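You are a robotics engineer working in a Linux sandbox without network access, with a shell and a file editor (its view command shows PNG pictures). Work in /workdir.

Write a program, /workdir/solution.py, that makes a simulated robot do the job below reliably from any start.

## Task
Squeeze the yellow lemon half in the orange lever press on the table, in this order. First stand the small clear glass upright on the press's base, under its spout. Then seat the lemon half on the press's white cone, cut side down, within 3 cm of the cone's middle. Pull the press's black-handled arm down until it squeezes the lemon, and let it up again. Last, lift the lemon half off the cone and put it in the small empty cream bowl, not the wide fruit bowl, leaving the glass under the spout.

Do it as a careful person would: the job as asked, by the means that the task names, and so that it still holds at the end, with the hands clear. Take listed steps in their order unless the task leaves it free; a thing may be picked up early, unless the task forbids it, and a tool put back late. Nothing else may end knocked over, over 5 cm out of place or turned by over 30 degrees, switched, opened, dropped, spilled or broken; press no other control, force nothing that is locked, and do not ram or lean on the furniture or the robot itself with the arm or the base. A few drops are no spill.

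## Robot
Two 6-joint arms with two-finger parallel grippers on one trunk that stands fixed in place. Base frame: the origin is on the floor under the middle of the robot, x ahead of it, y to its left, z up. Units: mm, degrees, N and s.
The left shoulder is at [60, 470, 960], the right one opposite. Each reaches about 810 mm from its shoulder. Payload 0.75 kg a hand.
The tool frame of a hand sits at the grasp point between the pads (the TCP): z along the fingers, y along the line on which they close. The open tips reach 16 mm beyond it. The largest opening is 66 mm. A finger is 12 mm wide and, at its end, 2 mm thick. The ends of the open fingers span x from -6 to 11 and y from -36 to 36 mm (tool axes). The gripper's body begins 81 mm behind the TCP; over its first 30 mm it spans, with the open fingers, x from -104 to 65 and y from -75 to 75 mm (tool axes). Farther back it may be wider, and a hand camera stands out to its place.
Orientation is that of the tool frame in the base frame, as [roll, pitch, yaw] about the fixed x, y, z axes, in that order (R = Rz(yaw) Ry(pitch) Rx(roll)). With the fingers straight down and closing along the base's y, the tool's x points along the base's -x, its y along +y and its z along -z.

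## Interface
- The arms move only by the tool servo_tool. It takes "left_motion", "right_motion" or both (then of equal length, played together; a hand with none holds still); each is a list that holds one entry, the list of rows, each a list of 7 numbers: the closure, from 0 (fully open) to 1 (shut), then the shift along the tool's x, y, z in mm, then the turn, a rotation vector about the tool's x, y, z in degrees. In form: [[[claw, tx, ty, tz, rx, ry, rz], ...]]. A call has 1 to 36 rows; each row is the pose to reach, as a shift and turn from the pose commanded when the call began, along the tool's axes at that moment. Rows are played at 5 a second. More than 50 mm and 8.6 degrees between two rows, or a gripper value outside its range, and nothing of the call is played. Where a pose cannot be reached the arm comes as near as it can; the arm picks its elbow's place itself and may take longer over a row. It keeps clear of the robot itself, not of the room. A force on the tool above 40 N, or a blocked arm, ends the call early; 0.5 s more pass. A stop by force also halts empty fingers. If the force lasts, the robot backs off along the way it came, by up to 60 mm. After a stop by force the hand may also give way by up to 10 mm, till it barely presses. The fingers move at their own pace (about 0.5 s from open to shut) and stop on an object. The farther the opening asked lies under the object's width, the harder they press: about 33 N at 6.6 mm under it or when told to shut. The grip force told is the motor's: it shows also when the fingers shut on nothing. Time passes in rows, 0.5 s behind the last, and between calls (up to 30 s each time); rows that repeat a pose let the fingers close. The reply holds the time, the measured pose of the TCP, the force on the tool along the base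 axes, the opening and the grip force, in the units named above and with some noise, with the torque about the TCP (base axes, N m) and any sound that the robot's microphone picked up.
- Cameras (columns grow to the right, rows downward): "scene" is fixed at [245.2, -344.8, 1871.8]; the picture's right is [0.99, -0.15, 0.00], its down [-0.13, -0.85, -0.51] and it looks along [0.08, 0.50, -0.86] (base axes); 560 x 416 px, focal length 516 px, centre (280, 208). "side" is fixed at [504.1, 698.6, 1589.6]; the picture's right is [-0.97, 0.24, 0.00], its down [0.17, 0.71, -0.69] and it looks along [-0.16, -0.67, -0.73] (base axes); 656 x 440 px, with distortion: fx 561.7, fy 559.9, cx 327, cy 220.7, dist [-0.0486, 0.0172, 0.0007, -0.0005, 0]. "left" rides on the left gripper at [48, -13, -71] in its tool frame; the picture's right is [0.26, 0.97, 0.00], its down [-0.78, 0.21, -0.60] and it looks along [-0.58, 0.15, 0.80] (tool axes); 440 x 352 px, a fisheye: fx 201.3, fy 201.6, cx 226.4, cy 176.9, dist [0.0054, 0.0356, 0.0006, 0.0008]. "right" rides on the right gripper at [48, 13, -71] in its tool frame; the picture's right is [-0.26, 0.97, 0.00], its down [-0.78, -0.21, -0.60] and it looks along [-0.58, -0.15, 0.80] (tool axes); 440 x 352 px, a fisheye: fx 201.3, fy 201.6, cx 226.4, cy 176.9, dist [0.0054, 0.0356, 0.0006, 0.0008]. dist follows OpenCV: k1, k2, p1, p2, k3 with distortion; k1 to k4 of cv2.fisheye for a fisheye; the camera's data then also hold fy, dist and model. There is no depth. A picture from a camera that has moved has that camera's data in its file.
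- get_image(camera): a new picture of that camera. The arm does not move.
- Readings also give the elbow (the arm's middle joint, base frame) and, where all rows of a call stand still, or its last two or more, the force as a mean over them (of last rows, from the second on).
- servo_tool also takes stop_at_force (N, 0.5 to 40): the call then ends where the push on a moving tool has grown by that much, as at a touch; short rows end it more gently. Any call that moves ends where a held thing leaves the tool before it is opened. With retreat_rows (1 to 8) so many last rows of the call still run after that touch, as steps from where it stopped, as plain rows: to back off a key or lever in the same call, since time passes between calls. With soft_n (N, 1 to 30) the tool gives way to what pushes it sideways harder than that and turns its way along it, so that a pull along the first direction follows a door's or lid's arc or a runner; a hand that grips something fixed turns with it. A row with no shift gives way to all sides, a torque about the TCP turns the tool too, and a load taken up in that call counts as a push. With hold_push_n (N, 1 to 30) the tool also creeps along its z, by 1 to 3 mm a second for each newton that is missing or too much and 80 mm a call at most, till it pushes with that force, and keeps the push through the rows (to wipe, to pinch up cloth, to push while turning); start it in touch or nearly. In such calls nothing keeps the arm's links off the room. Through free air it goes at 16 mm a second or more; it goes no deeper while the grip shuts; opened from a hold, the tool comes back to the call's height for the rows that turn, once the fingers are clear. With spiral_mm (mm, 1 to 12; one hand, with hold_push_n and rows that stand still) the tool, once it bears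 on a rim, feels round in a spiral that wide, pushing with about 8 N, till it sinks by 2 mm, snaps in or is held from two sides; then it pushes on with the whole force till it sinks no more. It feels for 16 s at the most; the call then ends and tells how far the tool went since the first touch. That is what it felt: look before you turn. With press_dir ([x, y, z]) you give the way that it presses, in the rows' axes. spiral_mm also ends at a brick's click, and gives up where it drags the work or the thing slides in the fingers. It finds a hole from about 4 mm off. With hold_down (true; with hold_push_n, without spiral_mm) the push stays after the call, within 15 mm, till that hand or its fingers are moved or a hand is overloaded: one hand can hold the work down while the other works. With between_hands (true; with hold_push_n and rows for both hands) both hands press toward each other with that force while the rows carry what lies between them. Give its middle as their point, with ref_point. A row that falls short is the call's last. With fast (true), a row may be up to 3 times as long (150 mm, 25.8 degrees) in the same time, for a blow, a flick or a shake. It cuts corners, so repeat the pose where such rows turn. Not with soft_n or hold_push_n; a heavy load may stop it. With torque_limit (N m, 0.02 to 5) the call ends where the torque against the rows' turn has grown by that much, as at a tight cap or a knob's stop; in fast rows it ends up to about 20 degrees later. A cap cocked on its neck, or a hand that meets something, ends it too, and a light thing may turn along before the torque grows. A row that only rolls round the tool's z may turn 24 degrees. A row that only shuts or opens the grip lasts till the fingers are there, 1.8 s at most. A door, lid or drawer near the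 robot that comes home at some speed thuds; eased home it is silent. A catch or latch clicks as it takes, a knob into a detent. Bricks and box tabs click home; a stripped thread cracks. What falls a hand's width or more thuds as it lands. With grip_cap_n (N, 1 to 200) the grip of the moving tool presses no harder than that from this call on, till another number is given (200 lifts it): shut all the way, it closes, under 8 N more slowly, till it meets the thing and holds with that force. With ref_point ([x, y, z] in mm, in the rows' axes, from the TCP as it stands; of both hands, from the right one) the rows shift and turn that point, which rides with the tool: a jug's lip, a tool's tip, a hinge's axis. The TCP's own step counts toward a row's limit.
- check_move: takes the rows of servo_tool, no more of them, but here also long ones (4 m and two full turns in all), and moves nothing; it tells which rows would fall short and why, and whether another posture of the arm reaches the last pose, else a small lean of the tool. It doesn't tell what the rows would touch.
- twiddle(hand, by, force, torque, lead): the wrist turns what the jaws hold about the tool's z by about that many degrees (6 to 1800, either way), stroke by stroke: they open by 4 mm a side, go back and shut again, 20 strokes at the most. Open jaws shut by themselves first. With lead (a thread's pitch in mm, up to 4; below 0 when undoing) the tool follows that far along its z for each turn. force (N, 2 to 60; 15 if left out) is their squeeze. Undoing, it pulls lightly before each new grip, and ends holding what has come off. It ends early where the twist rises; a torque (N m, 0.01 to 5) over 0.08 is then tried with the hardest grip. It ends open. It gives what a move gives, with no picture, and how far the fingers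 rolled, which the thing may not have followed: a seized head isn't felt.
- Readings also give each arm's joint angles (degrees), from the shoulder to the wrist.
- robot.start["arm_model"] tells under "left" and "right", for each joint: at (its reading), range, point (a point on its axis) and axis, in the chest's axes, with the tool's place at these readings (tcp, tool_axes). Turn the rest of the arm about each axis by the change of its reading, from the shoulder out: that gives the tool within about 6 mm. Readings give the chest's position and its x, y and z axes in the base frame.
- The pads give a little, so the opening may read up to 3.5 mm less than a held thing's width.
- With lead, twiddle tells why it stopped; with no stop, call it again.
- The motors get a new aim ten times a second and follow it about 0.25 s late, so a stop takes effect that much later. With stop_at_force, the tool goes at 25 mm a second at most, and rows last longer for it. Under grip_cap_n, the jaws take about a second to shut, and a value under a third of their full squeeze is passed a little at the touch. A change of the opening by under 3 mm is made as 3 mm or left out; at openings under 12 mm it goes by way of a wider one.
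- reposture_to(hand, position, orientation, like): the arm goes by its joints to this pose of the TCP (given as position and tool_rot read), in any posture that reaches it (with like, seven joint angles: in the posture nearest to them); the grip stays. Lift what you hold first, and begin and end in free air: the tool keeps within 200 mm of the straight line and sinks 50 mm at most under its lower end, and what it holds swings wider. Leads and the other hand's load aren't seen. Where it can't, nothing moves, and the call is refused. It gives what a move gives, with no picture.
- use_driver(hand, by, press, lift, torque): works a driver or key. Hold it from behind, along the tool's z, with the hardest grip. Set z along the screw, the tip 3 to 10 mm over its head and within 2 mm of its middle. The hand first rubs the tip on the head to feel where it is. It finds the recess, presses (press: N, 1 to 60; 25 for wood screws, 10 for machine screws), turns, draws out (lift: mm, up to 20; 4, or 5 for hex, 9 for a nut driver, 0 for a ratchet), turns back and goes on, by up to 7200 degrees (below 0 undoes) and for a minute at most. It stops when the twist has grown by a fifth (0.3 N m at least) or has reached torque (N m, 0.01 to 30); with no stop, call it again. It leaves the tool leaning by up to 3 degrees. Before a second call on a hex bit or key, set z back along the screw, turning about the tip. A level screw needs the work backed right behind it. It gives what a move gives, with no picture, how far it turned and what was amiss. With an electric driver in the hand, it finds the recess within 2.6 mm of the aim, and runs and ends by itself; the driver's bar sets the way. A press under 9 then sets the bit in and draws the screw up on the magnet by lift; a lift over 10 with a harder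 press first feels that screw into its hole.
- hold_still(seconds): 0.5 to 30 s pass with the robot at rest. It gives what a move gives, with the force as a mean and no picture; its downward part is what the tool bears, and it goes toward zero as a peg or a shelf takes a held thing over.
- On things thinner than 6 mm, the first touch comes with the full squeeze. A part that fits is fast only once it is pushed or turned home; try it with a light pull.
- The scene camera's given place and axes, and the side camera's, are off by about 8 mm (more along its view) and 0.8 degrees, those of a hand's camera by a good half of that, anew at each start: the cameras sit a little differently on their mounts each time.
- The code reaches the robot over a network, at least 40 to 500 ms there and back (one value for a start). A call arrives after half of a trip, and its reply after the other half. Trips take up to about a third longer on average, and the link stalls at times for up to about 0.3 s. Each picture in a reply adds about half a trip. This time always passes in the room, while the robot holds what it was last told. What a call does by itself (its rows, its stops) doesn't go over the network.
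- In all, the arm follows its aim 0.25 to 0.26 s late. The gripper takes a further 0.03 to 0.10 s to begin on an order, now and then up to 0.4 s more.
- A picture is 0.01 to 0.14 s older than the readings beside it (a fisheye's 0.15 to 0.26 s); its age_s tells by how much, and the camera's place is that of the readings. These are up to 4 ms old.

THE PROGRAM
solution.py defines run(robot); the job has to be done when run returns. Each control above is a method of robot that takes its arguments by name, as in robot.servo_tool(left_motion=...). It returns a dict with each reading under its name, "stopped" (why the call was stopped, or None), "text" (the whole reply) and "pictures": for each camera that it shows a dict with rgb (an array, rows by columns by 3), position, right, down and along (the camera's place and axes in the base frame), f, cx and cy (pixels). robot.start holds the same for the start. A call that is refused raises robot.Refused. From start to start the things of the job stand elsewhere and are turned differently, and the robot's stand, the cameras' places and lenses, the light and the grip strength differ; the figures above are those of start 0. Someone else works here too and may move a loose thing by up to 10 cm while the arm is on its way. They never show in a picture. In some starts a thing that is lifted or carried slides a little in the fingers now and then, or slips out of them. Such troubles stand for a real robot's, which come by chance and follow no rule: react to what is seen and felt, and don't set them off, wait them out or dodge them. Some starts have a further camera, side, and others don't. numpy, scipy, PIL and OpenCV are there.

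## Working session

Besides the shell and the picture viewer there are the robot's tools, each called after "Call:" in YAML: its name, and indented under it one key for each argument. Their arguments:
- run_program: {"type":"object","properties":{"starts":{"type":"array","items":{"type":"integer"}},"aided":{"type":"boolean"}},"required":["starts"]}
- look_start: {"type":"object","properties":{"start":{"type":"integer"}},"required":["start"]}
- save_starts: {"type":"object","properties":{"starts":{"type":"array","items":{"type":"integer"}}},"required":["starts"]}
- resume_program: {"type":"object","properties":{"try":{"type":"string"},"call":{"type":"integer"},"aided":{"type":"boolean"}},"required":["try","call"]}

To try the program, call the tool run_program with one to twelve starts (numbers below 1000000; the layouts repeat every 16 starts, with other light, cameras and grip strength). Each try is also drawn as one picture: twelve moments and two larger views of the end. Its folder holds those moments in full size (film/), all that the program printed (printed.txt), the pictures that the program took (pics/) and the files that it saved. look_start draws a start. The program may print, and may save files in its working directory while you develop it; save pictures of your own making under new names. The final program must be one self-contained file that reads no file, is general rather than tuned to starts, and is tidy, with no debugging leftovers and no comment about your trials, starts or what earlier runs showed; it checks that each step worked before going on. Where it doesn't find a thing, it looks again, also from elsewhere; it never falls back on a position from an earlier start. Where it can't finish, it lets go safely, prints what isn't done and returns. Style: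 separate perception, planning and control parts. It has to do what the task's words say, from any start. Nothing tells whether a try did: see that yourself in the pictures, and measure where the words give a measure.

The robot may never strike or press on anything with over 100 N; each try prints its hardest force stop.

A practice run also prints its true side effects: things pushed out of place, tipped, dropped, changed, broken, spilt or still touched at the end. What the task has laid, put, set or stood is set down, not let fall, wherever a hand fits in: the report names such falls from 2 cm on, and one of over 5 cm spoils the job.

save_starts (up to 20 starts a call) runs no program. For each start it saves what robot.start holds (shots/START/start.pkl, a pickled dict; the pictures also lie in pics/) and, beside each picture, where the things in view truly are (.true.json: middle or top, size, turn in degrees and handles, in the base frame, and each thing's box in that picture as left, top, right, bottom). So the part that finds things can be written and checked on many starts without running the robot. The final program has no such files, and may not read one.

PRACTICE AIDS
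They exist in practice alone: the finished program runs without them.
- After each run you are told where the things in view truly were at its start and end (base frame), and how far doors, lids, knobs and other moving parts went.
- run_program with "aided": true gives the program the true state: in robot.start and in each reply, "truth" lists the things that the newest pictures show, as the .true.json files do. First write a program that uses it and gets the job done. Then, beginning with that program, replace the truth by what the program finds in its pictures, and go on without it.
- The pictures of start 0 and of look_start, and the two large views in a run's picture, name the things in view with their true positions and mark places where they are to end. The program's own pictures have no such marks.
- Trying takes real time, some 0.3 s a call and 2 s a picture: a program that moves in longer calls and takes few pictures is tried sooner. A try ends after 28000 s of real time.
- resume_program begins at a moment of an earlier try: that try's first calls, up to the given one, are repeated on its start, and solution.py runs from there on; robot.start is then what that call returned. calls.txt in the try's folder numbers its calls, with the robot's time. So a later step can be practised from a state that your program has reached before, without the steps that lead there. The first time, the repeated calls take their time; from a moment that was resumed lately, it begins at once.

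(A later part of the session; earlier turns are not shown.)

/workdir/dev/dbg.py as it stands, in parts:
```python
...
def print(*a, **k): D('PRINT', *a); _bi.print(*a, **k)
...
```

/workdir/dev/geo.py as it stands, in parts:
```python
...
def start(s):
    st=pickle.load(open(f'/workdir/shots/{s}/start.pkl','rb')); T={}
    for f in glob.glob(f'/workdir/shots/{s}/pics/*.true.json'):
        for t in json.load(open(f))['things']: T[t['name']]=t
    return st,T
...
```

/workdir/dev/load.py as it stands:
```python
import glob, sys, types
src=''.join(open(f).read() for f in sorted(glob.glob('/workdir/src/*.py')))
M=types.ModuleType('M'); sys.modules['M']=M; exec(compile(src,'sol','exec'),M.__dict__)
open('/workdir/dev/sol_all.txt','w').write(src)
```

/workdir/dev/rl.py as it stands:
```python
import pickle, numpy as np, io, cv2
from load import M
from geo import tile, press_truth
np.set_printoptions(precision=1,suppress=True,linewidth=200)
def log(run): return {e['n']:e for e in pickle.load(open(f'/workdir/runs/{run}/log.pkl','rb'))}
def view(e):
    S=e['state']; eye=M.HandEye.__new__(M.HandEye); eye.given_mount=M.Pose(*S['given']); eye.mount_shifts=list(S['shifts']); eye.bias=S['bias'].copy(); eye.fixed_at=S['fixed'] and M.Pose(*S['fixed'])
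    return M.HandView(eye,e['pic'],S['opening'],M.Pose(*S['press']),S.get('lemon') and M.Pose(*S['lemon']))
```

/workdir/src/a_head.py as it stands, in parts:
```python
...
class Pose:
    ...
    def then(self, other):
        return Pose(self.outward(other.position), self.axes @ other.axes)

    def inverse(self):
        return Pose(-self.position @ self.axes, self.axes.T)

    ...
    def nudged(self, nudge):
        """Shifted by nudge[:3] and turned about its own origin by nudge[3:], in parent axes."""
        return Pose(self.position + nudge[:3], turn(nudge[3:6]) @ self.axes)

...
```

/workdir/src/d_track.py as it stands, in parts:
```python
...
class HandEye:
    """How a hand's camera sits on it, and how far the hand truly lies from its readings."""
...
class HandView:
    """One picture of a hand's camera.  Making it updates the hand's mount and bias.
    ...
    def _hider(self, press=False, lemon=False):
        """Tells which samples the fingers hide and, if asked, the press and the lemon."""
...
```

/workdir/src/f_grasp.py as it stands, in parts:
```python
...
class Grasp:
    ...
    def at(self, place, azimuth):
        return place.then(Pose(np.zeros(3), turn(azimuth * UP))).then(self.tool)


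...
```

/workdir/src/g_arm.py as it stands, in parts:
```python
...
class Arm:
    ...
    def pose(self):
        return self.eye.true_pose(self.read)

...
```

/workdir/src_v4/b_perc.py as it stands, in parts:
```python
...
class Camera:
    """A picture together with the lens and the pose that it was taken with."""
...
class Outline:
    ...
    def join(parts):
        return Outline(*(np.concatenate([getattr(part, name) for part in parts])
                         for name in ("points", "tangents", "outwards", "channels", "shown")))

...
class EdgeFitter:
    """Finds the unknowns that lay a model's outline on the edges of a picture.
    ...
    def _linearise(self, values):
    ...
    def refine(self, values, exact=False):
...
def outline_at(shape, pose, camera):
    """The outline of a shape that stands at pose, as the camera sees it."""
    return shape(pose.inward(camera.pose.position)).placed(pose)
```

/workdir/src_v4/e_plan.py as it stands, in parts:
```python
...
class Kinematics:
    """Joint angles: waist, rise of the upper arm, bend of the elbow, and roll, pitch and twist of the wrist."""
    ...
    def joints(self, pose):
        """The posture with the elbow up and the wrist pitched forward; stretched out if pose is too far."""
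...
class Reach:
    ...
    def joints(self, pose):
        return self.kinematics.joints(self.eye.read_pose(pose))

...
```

```bash
cd /workdir/dev; cat > chg.py <<'EOF'
import sys, glob, pickle, numpy as np
for d in sorted(glob.glob(f'/workdir/runs/{sys.argv[1]}*')):
    L=pickle.load(open(d+'/log.pkl','rb')); last={}; out=[]; step=''
    for e in L:
        step=e.get('steps',[step])[-1]
        if e['kind']!='pic': continue
        for n in e['fresh']:
            t=e['truth'][n]; c=t.get('centre') or t.get('top')
            if n in('lemon half','citrus press arm','reamer cone','juice spout stand') or c is None: continue
            c=np.array(c,float); held=n=='juice glass' and min(e['read']['left_grip_width'],e['read']['right_grip_width'])<15
            if n in last and np.linalg.norm(c-last[n][0])>2.1 and not held and not last[n][2]: out.append(f"{n} #{last[n][1]}-{e['n']} {c-last[n][0]} {t.get('tilt')}")
            last[n]=(c,e['n'],held)
    print(d.split('/')[-1], '; '.join(out))
EOF
python3 chg.py 014; python3 chg.py 013; cd ..; for s in 11 0 6 2; do echo == $s; awk '/STEP stand_glass/{f=1} /STEP seat_lemon/{f=0} f' runs/014_start$s/dbg.txt | grep -E "PLAN|view|locate|END" | sed -e 's/mount=\[[^]]*\]//' | cut -c1-190 | tail -12; done
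```

```text
014_start0 letter block #12-14 [25. 65.  0.] 0; letter block #18-25 [-25. -65.   0.] 0; letter block #33-35 [25. 65.  0.] 0; crayon #33-35 [ 1. 80.  0.] 1; letter block #58-61 [-25. -65.   0.] 0; juice glass #63-76 [-1. -2.  0.] 0; letter block #76-79 [25. 65.  0.] 0; letter block #92-94 [-25. -65.   0.] 0; letter block #94-99 [25. 65.  0.] 0
014_start11 crayon #15-17 [ 1. 80.  0.] 1; crayon #28-31 [ -1. -80.   0.] 0; letter block #37-39 [25. 65.  0.] 0; crayon #37-39 [ 1. 80.  0.] 1; letter block #60-63 [-25. -65.   0.] 0; letter block #78-81 [25. 65.  0.] 0; letter block #97-100 [-25. -65.   0.] 0
014_start12 letter block #16-18 [25. 65.  0.] 0; letter block #18-25 [-25. -65.   0.] 0; juice glass #25-27 [  0. -30.   0.] 0; letter block #33-35 [25. 65.  0.] 0; crayon #33-37 [ 1. 80.  0.] 1; letter block #49-54 [-25. -65.   0.] 0; letter block #77-80 [25. 65.  0.] 0; crayon #80-82 [ -1. -41.   0.] 1; letter block #96-99 [-25. -65.   0.] 0; crayon #96-107 [ 1. 41.  0.] 1; crayon #107-109 [ -1. -41.   0.] 1; crayon #109-113 [  0. -39.   0.] 0; letter block #113-115 [25. 65.  0.] 0; crayon #113-117 [ 1. 80.  0.] 1; letter block #133-138 [-25. -65.   0.] 0; letter block #159-162 [25. 65.  0.] 0; letter block #172-174 [-25.  65.   0.] 0
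014_start14 letter block #3-5 [   0. -130.    0.] 0; letter block #12-14 [25. 65.  0.] 0; letter block #25-28 [-25. -65.   0.] 0; crayon #12-28 [ 0. 39.  0.] 1; crayon #28-30 [  0. -39.   0.] 0; letter block #34-37 [25. 65.  0.] 0; crayon #34-37 [ 1. 79.  0.] 1; crayon #37-39 [ -1. -40.   0.] 1; crayon #49-54 [ 1. 40.  0.] 1; crayon #76-78 [ -1. -40.   0.] 1; letter block #87-89 [-25.  65.   0.] 0; letter block #89-94 [ 25. -65.   0.] 0
014_start15 letter block #12-14 [25. 65.  0.] 0; letter block #25-27 [-25. -65.   0.] 0; crayon #12-29 [ 1. 80.  0.] 1; letter block #40-42 [25. 65.  0.] 0; letter block #95-97 [-25.  65.   0.] 0
014_start2 letter block #12-14 [25. 65.  0.] 0; crayon #12-14 [ 1. 80.  0.] 1; letter block #18-25 [-25. -65.   0.] 0; crayon #25-28 [ -1. -41.   0.] 1; crayon #28-30 [  0. -39.   0.] 0; letter block #34-37 [25. 65.  0.] 0; crayon #34-37 [ 1. 80.  0.] 1; crayon #37-39 [ -1. -41.   0.] 1; crayon #47-52 [ 1. 41.  0.] 1; letter block #72-74 [-25.  65.   0.] 0; crayon #72-74 [ -1. -41.   0.] 1
014_start3 crayon #5-8 [ 0. 39.  0.] 1; crayon #8-12 [ 0. 40.  0.] 1; letter block #16-18 [25. 65.  0.] 0; letter block #18-25 [-25. -65.   0.] 0; crayon #25-28 [  0. -40.   0.] 1; crayon #30-32 [ 0. 40.  0.] 1; letter block #36-38 [25. 65.  0.] 0; crayon #38-40 [  0. -40.   0.] 1; crayon #50-55 [ 0. 40.  0.] 1; crayon #78-80 [  0. -40.   0.] 1; letter block #88-90 [-25.  65.   0.] 0
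014_start5 letter block #12-14 [25. 65.  0.] 0; letter block #25-27 [-25. -65.   0.] 0; letter block #33-35 [25. 65.  0.] 0; crayon #33-35 [ 1. 80.  0.] 1; letter block #48-51 [-25. -65.   0.] 0; citrus press #53-67 [-1. -2.  0.] 0; juice glass #53-67 [-1. -3.  0.] 0; letter block #67-70 [25. 65.  0.] 0; letter block #78-80 [-25. -65.   0.] 0
014_start6 crayon #15-17 [ 1. 80.  0.] 1; crayon #21-31 [ -1. -80.   0.] 0; letter block #39-41 [  0. 130.   0.] 0; crayon #37-41 [ 1. 80.  0.] 1; letter block #41-43 [ 25. -65.   0.] 0; letter block #43-45 [-25.  65.   0.] 0; letter block #55-60 [   0. -130.    0.] 0; letter block #81-83 [25. 65.  0.] 0; letter block #83-85 [-25.  65.   0.] 0; letter block #93-95 [   0. -130.    0.] 0
014_start7 crayon #12-14 [ 0. 39.  0.] 1; crayon #16-18 [ 1. 41.  0.] 1; crayon #18-25 [ -1. -41.   0.] 1; crayon #25-28 [  0. -39.   0.] 0; juice glass #28-30 [ 4. -5.  3.] 6; juice glass #30-33 [  2. -10. -17.] 87; letter block #55-57 [25. 65.  0.] 0; crayon #55-57 [ 1. 80.  0.] 1; letter block #57-68 [-24.  66.   0.] 0; crayon #57-68 [ -1. -80.   0.] 0; crayon #68-70 [ 1. 80.  0.] 1; letter block #72-77 [  -1. -131.    0.] 0; letter block #79-94 [  1. 131.   0.] 0; crayon #72-94 [ -1. -80.   0.] 0; letter block #94-96 [ 24. -66.   0.] 0; letter block #96-98 [-24.  66.   0.] 0; letter block #113-115 [ 24. -66.   0.] 0; letter block #115-117 [-24.  66.   0.] 0
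014_start8 letter block #12-14 [25. 65.  0.] 0; letter block #18-25 [-25. -65.   0.] 0; letter block #33-35 [25. 65.  0.] 0; crayon #33-37 [ 1. 80.  0.] 1; letter block #87-89 [-25.  65.   0.] 0
014_start9 letter block #12-14 [25. 65.  0.] 0; letter block #16-23 [-25. -65.   0.] 0; crayon #12-25 [ 1. 80.  0.] 1; letter block #31-33 [25. 65.  0.] 0; letter block #33-35 [-25. -65.   0.] 0; letter block #35-37 [25. 65.  0.] 0; letter block #37-39 [-25. -65.   0.] 0; letter block #39-41 [25. 65.  0.] 0; letter block #41-43 [-25.  65.   0.] 0; letter block #57-62 [ 25. -65.   0.] 0; letter block #62-65 [-25. -65.   0.] 0; letter block #81-84 [25. 65.  0.] 0; letter block #84-86 [-25.  65.   0.] 0; letter block #92-94 [   0. -130.    0.] 0
013_start1 crayon #12-14 [ 0. 39.  0.] 1; crayon #18-25 [ 1. 41.  0.] 1; crayon #25-27 [ -1. -80.   0.] 0; letter block #33-35 [25. 65.  0.] 0; crayon #33-35 [ 1. 80.  0.] 1; letter block #80-95 [-25. -65.   0.] 0; crayon #80-95 [ -1. -41.   0.] 1; crayon #95-99 [  0. -39.   0.] 0; crayon #119-135 [ 0. 39.  0.] 1; crayon #135-139 [  0. -39.   0.] 0; letter block #139-145 [  0. 130.   0.] 0
013_start10 letter block #12-14 [25. 65.  0.] 0; crayon #12-14 [ 1. 80.  0.] 1; letter block #25-28 [-25. -65.   0.] 0; crayon #18-28 [ -1. -41.   0.] 1; crayon #28-30 [  0. -39.   0.] 0; letter block #34-36 [25. 65.  0.] 0; crayon #34-36 [ 1. 80.  0.] 1; crayon #36-38 [ -1. -41.   0.] 1; crayon #50-55 [ 1. 41.  0.] 1; crayon #76-78 [ -1. -41.   0.] 1; apple #89-91 [120. 219.  -7.] 7; apple #91-96 [-120. -219.    7.] 7
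013_start3 crayon #12-14 [ 0. 39.  0.] 1; crayon #29-31 [ 0. 40.  0.] 1; letter block #35-37 [25. 65.  0.] 0; crayon #37-39 [  0. -40.   0.] 1; crayon #47-52 [ 0. 40.  0.] 1; crayon #75-77 [  0. -40.   0.] 1; toddler spoon #105-109 [  1. -21.   0.] 0; apple #109-114 [120. 219.  -7.] 7; apple #114-116 [-120. -219.    7.] 7; letter block #85-128 [-25. -65.   0.] 0; crayon #85-128 [  0. -39.   0.] 0; crayon #128-132 [ 0. 39.  0.] 1; apple #121-136 [120. 219.  -7.] 7; apple #136-139 [-120. -219.    7.] 7; letter block #132-151 [  0. 130.   0.] 0; crayon #132-151 [  0. -39.   0.] 0; letter block #151-153 [   0. -130.    0.] 0; crayon #151-155 [ 0. 39.  0.] 1; apple #144-159 [120. 219.  -7.] 7; apple #159-162 [-120. -219.    7.] 7; crayon #155-174 [  0. -39.   0.] 0; crayon #174-178 [ 0. 39.  0.] 1; apple #167-182 [120. 219.  -7.] 7
013_start4 juice glass #5-8 [-20. -23.   0.] 0; letter block #42-44 [25. 65.  0.] 0; letter block #55-57 [-25. -65.   0.] 0; letter block #65-67 [25. 65.  0.] 0; crayon #63-67 [ 1. 80.  0.] 1; letter block #84-87 [-25. -65.   0.] 0; letter block #102-105 [25. 65.  0.] 0; letter block #113-115 [-25. -65.   0.] 0; letter block #116-118 [  0. 130.   0.] 0; letter block #118-123 [   0. -130.    0.] 0
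== 11
  #8 view press=False 0/5 bias=[17.6 20.6 -3.  -3.6 -5.3  2.9]  tool=[ 428.7 -139.3  908.6]
     locate glass 53/76 shift=[ 13.  -15.8  -6.2] -> [ 514.  -122.8  745. ] | true [487.0, -121.0, 790.0] tilt 0 err [ 13.6 -15.    0. ]
  #11 view press=False 6/6 bias=[17.6 20.6  3.1 -3.6 -5.3  2.9]  tool=[ 499.7 -157.   872.3]
     locate glass 34/60 shift=[3.1 3.8 1.1] -> [ 517.1 -119.   745. ] | true [487.0, -121.0, 790.0] tilt 0 err [ 16.6 -11.2   0. ]
PLAN plan_glass_carry 0.40 tilt 38 y -32 az 30
  #15 view press=False 0/2 bias=[17.6 20.6  2.  -3.6 -5.3  2.9]  tool=[ 515.9 -151.7  877.8] G[489.0, -124.0, 843.0]/1
  #17 view press=True 33/42 bias=[17.9 28.4 -0.6 -2.2 -5.2  4.8]  tool=[403.3  86.8 872.7] G[358.0, 100.0, 837.0]/4
  #19 view press=True 31/33 bias=[17.9 29.2  0.2 -1.9 -5.3  5.1]  tool=[402.8  82.9 858.2] G[358.0, 96.0, 822.0]/4
  #21 view press=True 33/34 bias=[17.9 28.5 -1.3 -2.3 -5.2  4.6]  tool=[442.6  80.2 856.1] G[399.0, 93.0, 821.0]/4
  #28 view press=True 78/82 bias=[ 9.8 29.7  0.7 -2.2 -4.9  5.1]  tool=[370.   38.9 923.2]
     locate glass 64/77 shift=[-11.8  -3.3  -1.2] -> [422.9 108.7 760.5] | true [402.0, 93.0, 806.0] tilt 0 err [ 7.1  2.4 -0.5]
END stand_glass True press [553.9 113.1 745. ] glass [422.9 108.7 760.5] lemon [431.3 -15.7 745. ] bowl [475.9 273.9 745. ]
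== 0
  #5 view press=True 26/30 bias=[16.7  5.2 -4.5 -3.7  4.1  4.2]  tool=[373.8 -60.2 898. ]
     locate glass 45/77 shift=[-1.2 -2.3  0.1] -> [ 439.8 -100.3  745. ] | true [418.0, -98.0, 790.0] tilt 0 err [ 3.5 -2.8  0. ]
  #8 view press=False 14/18 bias=[16.7  5.2 -4.6 -3.7  4.1  4.2]  tool=[424.6 -68.1 872.8]
     locate glass 30/57 shift=[-3.2 -0.2  2.6] -> [ 436.5 -100.5  745. ] | true [418.0, -98.0, 790.0] tilt 0 err [ 0.3 -2.9  0. ]
PLAN plan_glass_carry 0.75 tilt 46 y 32 az 0
  #12 view press=False 13/16 bias=[16.7  5.2 -7.3 -3.7  4.1  4.2]  tool=[432.8 -68.2 857. ] G[412.0, -96.0, 820.0]/4
  #14 view press=True 41/49 bias=[18.   9.6 -4.4 -2.8  3.1  5.5]  tool=[339.4 137.  862.9] G[318.0, 107.0, 824.0]/5
  #16 view press=True 38/45 bias=[18.1  9.6 -4.3 -2.9  3.1  5.5]  tool=[339.1 133.6 856.8] G[317.0, 103.0, 818.0]/5
  #18 view press=True 39/44 bias=[18.3  9.4 -4.1 -3.   2.9  5.5]  tool=[380.1 132.5 858.6] G[358.0, 102.0, 820.0]/5
  #25 view press=True 68/77 bias=[15.8  9.  -5.4 -3.1  3.8  5.1]  tool=[298.9 130.1 916.8]
     locate glass 63/76 shift=[-10.9   1.    0.7] -> [379.4 101.1 760.5] | true [360.0, 99.0, 806.0] tilt 0 err [ 1.8  1.9 -0.5]
END stand_glass True press [507.6 100.6 745. ] glass [379.4 101.1 760.5] lemon [305.6 -58.  745. ] bowl [417.5 257.9 745. ]
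== 6
  #8 view press=False 0/0 bias=[ 3.6  0.8 -3.1 -0.2 -0.8 -1.1]  tool=[ 409.8 -207.4  906.6]
     locate glass 55/75 shift=[-0.6 -4.6 -2.7] -> [ 488.4 -189.6  745. ] | true [480.0, -183.0, 790.0] tilt 0 err [ 4.1 -7.   0. ]
  #11 view press=False 0/0 bias=[ 3.6  0.8 -0.4 -0.2 -0.8 -1.1]  tool=[ 467.3 -218.3  875.5]
     locate glass 31/52 shift=[0.4 1.9 2.4] -> [ 488.7 -187.7  745. ] | true [480.0, -183.0, 790.0] tilt 0 err [ 4.4 -5.1  0. ]
PLAN plan_glass_carry 0.77 tilt 46 y -32 az -10
  #15 view press=False 0/0 bias=[ 3.6  0.8 -2.8 -0.2 -0.8 -1.1]  tool=[ 479.7 -220.1  859.1] G[478.0, -184.0, 825.0]/6
  #17 view press=True 41/45 bias=[ 5.   5.3  0.4  0.6 -0.5 -0.2]  tool=[346.6  33.5 858. ] G[345.0, 65.0, 821.0]/7
  #19 view press=True 39/49 bias=[ 5.2  5.5  0.6  0.6 -0.6 -0.2]  tool=[345.9  30.5 856.3] G[344.0, 61.0, 819.0]/6
  #21 view press=True 38/45 bias=[ 5.2  5.1  0.3  0.6 -0.6 -0.3]  tool=[387.7  28.6 858. ] G[387.0, 60.0, 821.0]/7
  #28 view press=True 70/77 bias=[ 6.6  6.   0.6  0.5 -0.5 -0.3]  tool=[305.3  41.2 911.3]
     locate glass 70/77 shift=[-12.7   4.2   0.9] -> [391.   62.9 760.5] | true [383.0, 62.0, 806.0] tilt 0 err [ 2.  -0.2 -0.5]
END stand_glass True press [518.9  55.9 745. ] glass [391.   62.9 760.5] lemon [ 299.6 -180.8  745. ] bowl [394.4 233.9 745. ]
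== 2
  #5 view press=True 47/52 bias=[ 9.9  1.9  2.4 -0.1 -1.8 -4.4]  tool=[416.6   5.4 905.6]
     locate glass 59/77 shift=[ 4.7  4.3 -0.7] -> [500.9   8.4 745. ] | true [482.0, -9.0, 790.0] tilt 0 err [6.  4.3 0. ]
  #8 view press=True 43/46 bias=[ 8.5  1.2  3.3  0.1 -1.5 -4.5]  tool=[476.9  30.4 873.7]
     locate glass 36/59 shift=[ 0.2 -0.5 -0.7] -> [501.1   7.9 745. ] | true [482.0, -9.0, 790.0] tilt 0 err [6.2 3.8 0. ]
PLAN plan_glass_carry 0.77 tilt 46 y 32 az 20
  #12 view press=False 17/18 bias=[ 8.5  1.2  4.   0.1 -1.5 -4.5]  tool=[486.   38.4 855.3] G[481.0, -7.0, 820.0]/7
  #14 view press=True 26/41 bias=[ 6.9 -4.7  1.   0.2  0.1 -4.8]  tool=[433.7 173.9 858.1] G[428.0, 132.0, 822.0]/6
  #16 view press=True 28/42 bias=[ 6.5 -5.   0.8  0.3  0.2 -4.9]  tool=[435.2 179.  858.2] G[431.0, 137.0, 823.0]/8
  #18 view press=True 30/41 bias=[ 5.9 -5.1  0.9  0.5  0.3 -4.9]  tool=[475.  182.2 856.8] G[472.0, 140.0, 822.0]/9
  #25 view press=True 57/65 bias=[ 3.9 -5.1  2.3  0.2  0.1 -4.6]  tool=[395.6 156.6 915.6]
     locate glass 61/77 shift=[-5.8  2.9  0.5] -> [489.3 158.6 760.5] | true [476.0, 145.0, 806.0] tilt 0 err [ 1.6  0.6 -0.5]
END stand_glass True press [614.6 164.8 745. ] glass [489.3 158.6 760.5] lemon [306.7  23.2 745. ] bowl [421.  335.9 745. ]
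```

```bash
cd /workdir/dev; cat > t23.py <<'EOF'
# collect broad-prior press fits with their information matrices
import glob, pickle, sys, numpy as np
from load import M
from rl import log
out={}
for d in sorted(glob.glob('/workdir/runs/01[34]_*')):
    run=d.split('/')[-1]; L=log(run); s=int(run.split('start')[1]); st=pickle.load(open(f'/workdir/shots/{s}/start.pkl','rb')); rows=[]
    pics=[e for e in L.values() if e['kind']=='pic' and 'state' in e]
    for i,e in enumerate(pics):
        side=e['cam']; S=e['state']; nxt=[x for x in pics[i+1:] if x['cam']==side]
        if not nxt: continue
        N=nxt[0]['state']; cam=M.Camera(e['pic']); given=M.Pose(*S['given']); read=cam.pose.then(given.inverse())
        if N['fixed'] is None or np.linalg.norm(N['fixed'][0]-read.position)>1e-6: continue
        eye=M.HandEye.__new__(M.HandEye); eye.given_mount=given; eye.mount_shifts=[x for x in pics if x['cam']==side][-1]['state']['shifts']; eye.bias=N['bias'].copy()
        v=M.HandView.__new__(M.HandView); v.eye=eye; v.opening=S['opening']; v.press=M.Pose(*S['press']); v.lemon=S['lemon'] and M.Pose(*S['lemon'])
        def scene(c):
            k=cam.at(read.nudged(eye.bias+c).then(eye.mount)); return k,M.outline_at(M.press_outline,v.press,k)
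        F=M.EdgeFitter(scene,np.repeat([15.,4.],3),v._hider(lemon=True)); f=F.refine(np.zeros(6)); f=F.refine(f.values,exact=True)
        c,ch,px,nm,sh,sl=F._linearise(f.values); A=np.einsum('ni,nij->nj',nm,sl)[f.matched]
        kin=M.Kinematics(st['arm_model'][side],np.array(st['chest position']))
        rows.append(dict(n=e['n'],side=side,read=(read.position,read.axes),q=kin.joints(read),bias=eye.bias+f.values,info=A.T@A,count=f.matched.sum(),press=S['press'],open=S['opening']))
    out[run]=rows; print(run,len(rows),flush=True)
pickle.dump(out,open('/workdir/dev/bias.pkl','wb'))
EOF
time python3 t23.py
```

```text
013_start1 40
013_start10 26
013_start3 41
013_start4 39
014_start0 27
014_start11 30
014_start12 46
014_start14 25
014_start15 29
014_start2 21
014_start3 26
014_start5 22
014_start6 26
014_start7 25
014_start8 27
014_start9 26
real	1m8.246s
user	1m7.817s
sys	0m0.347s
```

```bash
cd /workdir; ls; wc -l src/*; cat mk.sh; cat src/a_head.py src/b_perc.py
```

```text
__pycache__
dev
mk.sh
pics
runs
shots
solution.py
src
src_v3
src_v4
start0
tools_sum.py
v
  117 src/a_head.py
  334 src/b_perc.py
  140 src/c_survey.py
  152 src/d_track.py
  266 src/e_plan.py
  227 src/f_grasp.py
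  151 src/g_arm.py
  503 src/h_job.py
 1890 total
#!/bin/sh
cd /workdir; if [ "$1" = clean ]; then cat src/*.py > solution.py; else cat src/*.py "$@" dev/dbg.py > solution.py; fi; python3 -m py_compile solution.py && python3 -m pyflakes solution.py 2>/dev/null; date
"""Squeeze a lemon half in a lever press.

The file has four parts: the shapes of the things, perception, planning and control.
Lengths are in mm and angles in degrees.  The "world" is the base frame, anchored to the press:
whenever a hand's camera sees the press, it tells how far that hand lies from its readings.
"""
import copy
import functools
import itertools
from dataclasses import dataclass, field, replace

import cv2
import numpy as np
from scipy.ndimage import gaussian_filter, gaussian_filter1d, map_coordinates
from scipy.spatial import cKDTree
from scipy.spatial.transform import Rotation

# ======================================================================================
# Shapes and geometry
# ======================================================================================

TABLE_Z = 745.0
UP = np.array([0.0, 0.0, 1.0])

# The press in its own frame: the origin is on the table under the cone, x points to the post.
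PLATE_FRONT, PLATE_BACK, PLATE_SIDE, PLATE_EDGE, PLATE_TOP = -170.4, 71.0, 68.9, 14.3, 15.5
FUNNEL_RADIUS, FUNNEL_FLOOR, FUNNEL_TOP = 72.0, 152.0, 171.0
DISC_RADIUS, DISC_BOTTOM, DISC_TOP, CONE_TOP = 39.75, 162.6, 167.65, 188.0
BODY_LOW_RADIUS, BODY_HIGH_RADIUS, BAND_RADIUS, BAND_TOP = 59.55, 55.5, 62.6, 149.2
POST_FRONT, POST_BACK, POST_SIDE, POST_TOP = 74.9, 90.0, 15.2, 226.0
STAND = np.array([-117.0, 0.0, PLATE_TOP])
PIVOT = np.array([82.0, 0.0, 231.0])
LEVER_REST, LEVER_ON_LEMON = 17.5, 79.0     # the lever's lean from the vertical
HANDLE_AT, LEVER_LENGTH = 208.0, 241.0
SPOUT_ROOT, SPOUT_TIP = np.array([-65.0, 0.0, 153.0]), np.array([-117.0, 0.0, 143.0])

GLASS_HEIGHT, GLASS_RIM, GLASS_FOOT = 90.5, 32.8, 27.1
GLASS_FLOOR, GLASS_FLOOR_RADIUS = 9.45, 26.9
LEMON_RADIUS, LEMON_HEIGHT = 30.6, 36.3
RIND_EDGE = 2.85                       # the rind ends this far above what the cut face rests on
LEMON_SQUASH = 1.2                      # how much narrower it is in the grip
LEMON_MIDDLE = 13.3 * UP                # its centre of mass
BOWL_RADIUS, BOWL_HEIGHT, BOWL_FLOOR = 59.7, 50.7, 7.5
BOWL_WALL = np.array([[0, 7.5], [27, 7.5], [43, 13.5], [51, 24], [55.5, 36], [57.5, 48.5]])   # radius, height

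FULL_OPENING = 66.0
TIP_REACH = 16.0


def unit(vector):
    return vector / np.linalg.norm(vector, axis=-1, keepdims=True)


def turn(rotation_vector):
    """Rotation matrix of a rotation vector in degrees."""
    return cv2.Rodrigues(np.radians(np.asarray(rotation_vector, float)))[0]


def turn_vector(matrix):
    return np.degrees(cv2.Rodrigues(matrix)[0].ravel())


def turn_onto(direction):
    """The shortest rotation that takes UP to direction."""
    axis = np.cross(UP, direction)
    return turn(axis * np.degrees(np.arctan2(np.linalg.norm(axis), direction[2])) / (np.linalg.norm(axis) + 1e-12))


def heading(azimuth):
    return np.array([np.cos(np.radians(azimuth)), np.sin(np.radians(azimuth)), 0.0])


def azimuth_of(vector):
    return np.degrees(np.arctan2(vector[1], vector[0]))


@dataclass
class Pose:
    position: np.ndarray
    axes: np.ndarray = field(default_factory=lambda: np.eye(3))

    def outward(self, points):
        """From this frame to its parent."""
        return np.asarray(points, float) @ self.axes.T + self.position

    def inward(self, points):
        return (np.asarray(points, float) - self.position) @ self.axes

    def then(self, other):
        return Pose(self.outward(other.position), self.axes @ other.axes)

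    def inverse(self):
        return Pose(-self.position @ self.axes, self.axes.T)

    def shifted(self, shift):
        return Pose(self.position + shift, self.axes)

    def nudged(self, nudge):
        """Shifted by nudge[:3] and turned about its own origin by nudge[3:], in parent axes."""
        return Pose(self.position + nudge[:3], turn(nudge[3:6]) @ self.axes)

    def drawn_back(self, distance):
        return self.shifted(-distance * self.axes[:, 2])

    def distance(self, other):
        return np.linalg.norm(self.position - other.position)

    @property
    def lean(self):
        """The angle between this frame's z and the vertical."""
        return np.degrees(np.arccos(np.clip(self.axes[2, 2], -1, 1)))

    def toward(self, other, share):
        swing = turn_vector(other.axes @ self.axes.T)
        return self.nudged(share * np.r_[other.position - self.position, swing])


# ======================================================================================
# Perception: cameras, outlines and fitting
# ======================================================================================

ORANGE, WHITE, YELLOW, GREY, DARK = range(5)


class Camera:
    """A picture together with the lens and the pose that it was taken with."""

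    def __init__(self, picture):
        self.rgb = np.asarray(picture["rgb"]).astype(np.float32)
        left, _, right = np.linalg.svd(np.array([picture[k] for k in ("right", "down", "along")], float).T)
        self.pose = Pose(np.array(picture["position"], float), left @ right)
        self.focal = np.array([picture["f"], picture.get("fy", picture["f"])], float)
        self.centre = np.array([picture["cx"], picture["cy"]], float)
        self.fisheye = picture.get("model") == "fisheye"
        self.dist = np.r_[np.asarray(picture.get("dist", []), float), np.zeros(5)]
        red, green, blue = np.moveaxis(self.rgb, 2, 0)
        self.channels = np.stack([red - green, 0.5 * blue, 0.7 * (2 * green - red - blue),
                                  300 * (1 - (red - blue) / (red + blue + 20)), -self.rgb.max(2)])
        self.lit = cv2.blur(self.rgb.max(2), (3, 3)) > 24

    def at(self, pose):
        moved = copy.copy(self)
        moved.pose = pose
        return moved

    def project(self, points):
        x, y, z = np.moveaxis(self.pose.inward(points), -1, 0)
        k = self.dist
        if self.fisheye:
            radius = np.hypot(x, y) + 1e-9
            angle = np.minimum(np.arctan2(radius, z), 1.6)
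            scale = angle * np.polyval([k[3], k[2], k[1], k[0], 1.0], angle ** 2) / radius
            x, y = x * scale, y * scale
        else:
            x, y = np.clip(x / np.maximum(z, 1.0), -1.5, 1.5), np.clip(y / np.maximum(z, 1.0), -1.5, 1.5)
            square = x * x + y * y
            scale = np.polyval([k[4], k[1], k[0], 1.0], square)
            x, y = (x * scale + 2 * k[2] * x * y + k[3] * (square + 2 * x * x),
                    y * scale + 2 * k[3] * x * y + k[2] * (square + 2 * y * y))
        return np.stack([x, y], -1) * self.focal + self.centre

    def frames(self, pixels, margin=4):
        """Which pixels lie in the picture, and in the image circle of a fisheye."""
        height, width = self.lit.shape
        inside = np.all((pixels > margin) & (pixels < [width - 1 - margin, height - 1 - margin]), -1)
        if self.fisheye:
            inside &= np.linalg.norm((pixels - self.centre) / self.focal, axis=-1) < 1.08
        return inside

    def look_up(self, image, pixels):
        rows = np.clip(np.rint(pixels[..., 1]).astype(int), 0, image.shape[0] - 1)
        columns = np.clip(np.rint(pixels[..., 0]).astype(int), 0, image.shape[1] - 1)
        return image[rows, columns]


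@dataclass
class Outline:
    """Samples of a thing's visible edges; each sample's channel is higher inside than outside."""
    points: np.ndarray
    tangents: np.ndarray
    outwards: np.ndarray
    channels: np.ndarray
    shown: np.ndarray

    @staticmethod
    def join(parts):
        return Outline(*(np.concatenate([getattr(part, name) for part in parts])
                         for name in ("points", "tangents", "outwards", "channels", "shown")))

    def placed(self, pose):
        return Outline(pose.outward(self.points), self.tangents @ pose.axes.T,
                       self.outwards @ pose.axes.T, self.channels, self.shown.copy())


def straight_edge(start, end, count, outward, channel, shown=True):
    along = unit(np.subtract(end, start, dtype=float))
    return Outline(np.linspace(start, end, count), np.tile(along, (count, 1)),
                   np.tile(np.asarray(outward, float), (count, 1)), np.full(count, channel), np.full(count, shown))


def round_edge(radius, height, count, channel):
    radial = heading_ring(count)
    return Outline(radius * radial + height * UP, np.cross(UP, radial), radial,
                   np.full(count, channel), np.full(count, True))


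def heading_ring(count):
    angles = np.arange(count) * 2 * np.pi / count
    return np.c_[np.cos(angles), np.sin(angles), np.zeros(count)]


def cone_flanks(low, high, eye, count, channel):
    """The two silhouette lines of an upright cone between the circles (radius, height)."""
    radius = low[0] + (high[0] - low[0]) * (eye[2] - low[1]) / (high[1] - low[1])
    ratio = radius / (np.hypot(eye[0], eye[1]) + 1e-6)
    spread = np.degrees(np.arccos(np.clip(ratio, -1, 1)))
    sides = [heading(azimuth_of(eye) + sign * spread) for sign in (-1, 1)]
    return [straight_edge(low[0] * side + low[1] * UP, high[0] * side + high[1] * UP, count, side, channel,
                          abs(ratio) < 0.9) for side in sides]


def facing(outline, eye):
    """Positive where an edge's outward side is turned to the eye."""
    return np.sum(outline.outwards * unit(eye - outline.points), 1)


def press_outline(eye):
    """The press in its own frame, seen from eye."""
    top, side = PLATE_EDGE, PLATE_SIDE
    plate = Outline.join([
        straight_edge([PLATE_FRONT, 8 - side, top], [PLATE_FRONT, side - 8, top], 16, [-1, 0, 0], ORANGE),
        straight_edge([PLATE_FRONT + 8, -side, top], [PLATE_BACK - 8, -side, top], 22, [0, -1, 0], ORANGE),
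        straight_edge([PLATE_FRONT + 8, side, top], [PLATE_BACK - 8, side, top], 22, [0, 1, 0], ORANGE)])
    plate.shown = np.sum(plate.outwards * (eye - plate.points), 1) < 0.35 * (eye[2] - top)

    body = Outline.join(cone_flanks((BODY_LOW_RADIUS, 30.0), (BODY_HIGH_RADIUS, 120.0), eye, 10, ORANGE))
    behind = body.points + (body.points - eye) * ((body.points[:, 2] - top) / np.maximum(
        eye[2] - body.points[:, 2], 1.0))[:, None]
    body.shown &= (np.abs(behind[:, 1]) > side) | (behind[:, 0] > PLATE_BACK)

    distance = np.hypot(eye[0], eye[1])
    band = round_edge(BAND_RADIUS, BAND_TOP, 40, ORANGE)
    band.shown = ((band.outwards @ eye > 0.5 * distance) & (np.abs(band.points[:, 1]) > 14)
                  & (eye[2] - BAND_TOP < 1.2 * (distance - 66)))
    band.outwards[:] = UP

    post = []
    for sign in (-1, 1):
        x = POST_BACK if sign * eye[1] > POST_SIDE else POST_FRONT
        outward = [1 if x == POST_BACK else -1 if -sign * eye[1] > POST_SIDE else 0, sign, 0]
        post.append(straight_edge([x, sign * POST_SIDE, 180], [x, sign * POST_SIDE, POST_TOP - 7], 8, outward, ORANGE))

    rest = Outline.join([plate, body, band] + post)
    rest.shown &= ~behind_press(rest.points, eye)
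    return Outline.join([rest, disc_outline(eye, 48)])


def disc_outline(eye, count=96):
    """The white disc under the cone, in the press's frame: its far top edge and its near bottom edge."""
    disc = round_edge(DISC_RADIUS, DISC_TOP, count, WHITE)
    disc.points[facing(disc, eye) > 0, 2] = DISC_BOTTOM
    distance = np.hypot(eye[0], eye[1]) + 1e-6
    slope = (eye[2] - DISC_TOP) / distance
    disc.shown = (slope > 0.2) & ((disc.outwards @ eye > -0.3 * distance) | (slope > 0.7))
    return disc


def behind_press(points, eye):
    """Which points (in the press's frame) its round body hides from eye."""
    ray = points[:, None] + np.linspace(0.01, 0.9, 40)[None, :, None] * (eye - points)[:, None]
    radius = np.interp(ray[..., 2], [14, 15, 125, 151, FUNNEL_TOP, FUNNEL_TOP + 1, CONE_TOP],
                       [0, 54, 54, 61, 71, 22, 0])
    return np.any(np.hypot(ray[..., 0], ray[..., 1]) < radius, 1)


def glass_outline(eye):
    """The flanks, the far rim and the pale inner floor, which shows better than the foot."""
    floor, rim = round_edge(GLASS_FLOOR_RADIUS, GLASS_FLOOR, 32, GREY), round_edge(GLASS_RIM, GLASS_HEIGHT, 28, GREY)
    rim.shown = facing(rim, eye) < 0.05
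    flanks = cone_flanks((GLASS_FOOT - 1, 12.0), (GLASS_RIM - 1, GLASS_HEIGHT), eye, 14, GREY)
    return Outline.join(flanks + [floor, rim])


def lemon_outline(eye, squash=0.0, count=60):
    """Half an ellipsoid standing on its cut face; a grip narrows it by squash along its y."""
    size, eye = np.array([LEMON_RADIUS, LEMON_RADIUS - squash / 2, LEMON_HEIGHT - RIND_EDGE]), eye - RIND_EDGE * UP
    distance = np.linalg.norm(eye / size)
    toward = eye / size / distance
    across = unit(np.cross(toward, UP) + 1e-9)
    angles = np.arange(count)[:, None] * 2 * np.pi / count
    radial = across * np.cos(angles) + np.cross(across, toward) * np.sin(angles)
    normals = toward / distance + np.sqrt(max(1 - distance ** -2, 0.0)) * radial
    dome = Outline(normals * size, np.cross(toward, radial), normals, np.full(count, YELLOW), normals[:, 2] > 0.05)
    cut = round_edge(1.0, 0.0, count, YELLOW)
    cut.points *= size
    cut.shown = facing(cut, eye) > 0.08
    cut.outwards = np.tile(-UP, (count, 1)) if eye[2] < 30 else cut.outwards - UP
    return Outline.join([dome, cut]).placed(Pose(RIND_EDGE * UP))


def bowl_outline(eye):
    rim = round_edge(BOWL_RADIUS, BOWL_HEIGHT, 48, WHITE)
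    rim.shown = facing(rim, eye) < 0.35
    return rim


def finger_outline(opening):
    """The edges of both fingertips in the tool's frame."""
    edges = []
    for sign in (-1, 1):
        mirror, gap = np.array([1.0, sign, 1.0]), np.array([0.0, opening / 2, 0.0])
        for start, end, count, outward in (([5.0, 0, 16], [-2.0, 0, 16], 5, [0, 0, 1]),
                                           ([-4.0, 0, 13.6], [-6.2, 0, -8], 10, [-1, -1, 0]),
                                           ([7.5, 2.3, 12.9], [11.5, 19.5, -15], 12, [1, 1, 1])):
            edges.append(straight_edge((start + gap) * mirror, (end + gap) * mirror, count, outward * mirror, DARK))
    return Outline.join(edges)


def behind_fingers(points, eye, opening):
    """Which points (in the tool's frame) the fingers hide from eye."""
    length = np.linalg.norm(points - eye, axis=1)[:, None]
    steps = np.minimum(np.arange(20.0, 125.0, 3.0), length)
    x, y, z = np.moveaxis(eye + steps[..., None] * unit(points - eye)[:, None], -1, 0)
    back, out = TIP_REACH + 1.5 - z, np.abs(y) - opening / 2
    return np.any((back > 0) & (out > -1.5) & (out < np.minimum(3 + 0.62 * back, 40))
                  & (x > -6 - 0.15 * back) & (x < 9 + 0.2 * back), 1)


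def behind_lemon(points, eye):
    """Which points (in the lemon's frame) it hides from eye, with a little to spare."""
    rays = unit(points - eye)
    along = (rays @ -eye)[:, None] + np.linspace(-36, 36, 19)
    spots = eye + np.minimum(along, np.linalg.norm(points - eye, axis=1)[:, None])[..., None] * rays[:, None]
    size = np.array([LEMON_RADIUS, LEMON_RADIUS, LEMON_HEIGHT]) + 3
    return np.any((spots[..., 2] > -1) & (np.linalg.norm(spots / size, axis=-1) < 1), 1)


@dataclass
class Fit:
    values: np.ndarray          # the fitted unknowns
    spread: np.ndarray          # their standard deviations
    shown: np.ndarray           # per sample: should be visible
    matched: np.ndarray         # per sample: lies on an edge of the picture
    score: float

    def agrees(self, least, share, part=slice(None)):
        count = self.matched[part].sum()
        return count >= least and count >= share * self.shown[part].sum()


class EdgeFitter:
    """Finds the unknowns that lay a model's outline on the edges of a picture.

    scene(values) gives the camera and the outline; the unknowns are expected near zero, within spread.
    hidden(camera, outline) marks samples that other things cover.
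    """

    def __init__(self, scene, spread, hidden=None):
        self.scene, self.prior, self.hidden = scene, np.asarray(spread, float), hidden

    def _linearise(self, values):
        camera, outline = self.scene(values)
        pixels = camera.project(outline.points)
        along = camera.project(outline.points + outline.tangents) - pixels
        normals = unit(np.c_[-along[:, 1], along[:, 0]] + 1e-9)
        normals *= np.sign(np.sum(normals * (camera.project(outline.points + outline.outwards) - pixels), 1))[:, None]
        shown = outline.shown & camera.frames(pixels)
        if self.hidden is not None:
            shown &= ~self.hidden(camera, outline)
        slopes = []
        for step in 0.05 * np.eye(len(values)):
            moved_camera, moved_outline = self.scene(values + step)
            slopes.append((moved_camera.project(moved_outline.points) - pixels) / 0.05)
        return camera, outline.channels, pixels, normals, shown, np.stack(slopes, -1)

    def _guesses(self, count, tries):
        """The most promising, distinct starting values out of many drawn from the prior."""
        camera, channels, pixels, normals, shown, slopes = self._linearise(np.zeros(len(self.prior)))
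        if shown.sum() < 6:
            return []
        channels, pixels, normals, slopes = channels[shown], pixels[shown], normals[shown], slopes[shown]
        down, right = np.gradient(gaussian_filter(camera.channels, (0, 2.2, 2.2)), axis=(1, 2))
        draws = np.random.default_rng(0).normal(size=(tries, len(self.prior))) * np.linspace(0, 1.5, tries)[:, None] ** 0.5
        moves = np.einsum("nij,kj->kni", slopes, draws * self.prior)
        rows = np.clip(np.rint(pixels[:, 1] + moves[..., 1]).astype(int), 0, down.shape[1] - 1)
        columns = np.clip(np.rint(pixels[:, 0] + moves[..., 0]).astype(int), 0, down.shape[2] - 1)
        drop = -(right[channels, rows, columns] * normals[:, 0] + down[channels, rows, columns] * normals[:, 1])
        drop[(channels == GREY) & ~camera.lit[rows, columns]] = 0
        merit = np.clip(drop, -2, 6).sum(1) - np.sum(draws ** 2, 1)
        guesses = []
        while len(guesses) < count and np.isfinite(merit.max()):
            best = merit.argmax()
            guesses.append(draws[best] * self.prior)
            merit[np.abs(np.sum((moves - moves[best]) * normals, 2)).mean(1) < 2.5] = -np.inf
        return guesses

    @staticmethod
    def _edges(camera, channels, pixels, normals, reach, exact):
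        """How far along its normal each sample finds an edge, and whether it finds one.

        A sample's own channel tells its edge from others; all colours together place it more exactly.
        """
        offsets = np.arange(-reach - 2, reach + 2.1, 0.5)
        line = pixels[:, None] + offsets[None, :, None] * normals[:, None]
        sideways = np.c_[-normals[:, 1], normals[:, 0]][:, None]

        def fall(images, layers):
            layers = np.broadcast_to(layers, line.shape[:2])
            profile = np.mean([map_coordinates(images, [layers, spot[..., 1], spot[..., 0]], order=1, mode="nearest")
                               for spot in (line - 1.3 * sideways, line, line + 1.3 * sideways)], 0)
            return -2 * gaussian_filter1d(profile, 1.6, axis=1, order=1)
        if exact:
            drop = np.linalg.norm([fall(np.moveaxis(camera.rgb, 2, 0), k) for k in range(3)], axis=0)
        else:
            drop = fall(camera.channels, channels[:, None])
        peaks = (drop[:, 4:-4] >= drop[:, 3:-5]) & (drop[:, 4:-4] >= drop[:, 5:-3])
        nearness = np.exp(-0.5 * (offsets[4:-4] / reach) ** 2)
        best = np.argmax(peaks * np.sqrt(np.maximum(drop[:, 4:-4], 0)) * nearness, 1) + 4
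        before, peak, after = (drop[np.arange(len(best)), best + k] for k in (-1, 0, 1))
        offset = offsets[best] + 0.5 * np.clip(0.5 * (before - after) / (before - 2 * peak + after - 1e-6), -1, 1)
        found = (peak > (8 if exact else 4)) & (peak >= before) & (peak >= after)
        inner = camera.look_up(camera.lit, pixels + (offset - 2)[:, None] * normals)
        return offset, found & (inner | (channels == DARK))

    def refine(self, values, exact=False):
        for reach in (2.5, 2.0, 1.5) if exact else (7.0, 4.5, 3.0, 2.0, 2.0):
            camera, channels, pixels, normals, shown, slopes = self._linearise(values)
            offset, found = self._edges(camera, channels, pixels, normals, reach, exact)
            design = np.einsum("ni,nij->nj", normals, slopes)
            noise = np.where(channels == GREY, 2.0, 1.0)
            step = np.zeros(len(values))
            for _ in range(5):
                miss = (offset - design @ step) / noise
                weight = (shown & found) / (1 + (miss / (0.3 * reach)) ** 2) / noise ** 2
                information = design.T @ (weight[:, None] * design) + np.diag(self.prior ** -2)
                step = np.linalg.solve(information, design.T @ (weight * offset) - values / self.prior ** 2)
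            values = values + step
        matched = shown & found & (np.abs(offset - design @ step) < 0.5 + 0.6 * noise)
        score = matched.sum() - 0.5 * (shown & ~matched).sum() - 0.5 * np.sum((values / self.prior) ** 2)
        return Fit(values, np.sqrt(np.diag(np.linalg.inv(information))), shown, matched, score)

    def solve(self, guesses=3, tries=2500):
        starts = [np.zeros(len(self.prior))] + self._guesses(guesses, tries)
        return max((self.refine(values) for values in starts), key=lambda fit: fit.score)


def outline_at(shape, pose, camera):
    """The outline of a shape that stands at pose, as the camera sees it."""
    return shape(pose.inward(camera.pose.position)).placed(pose)
```

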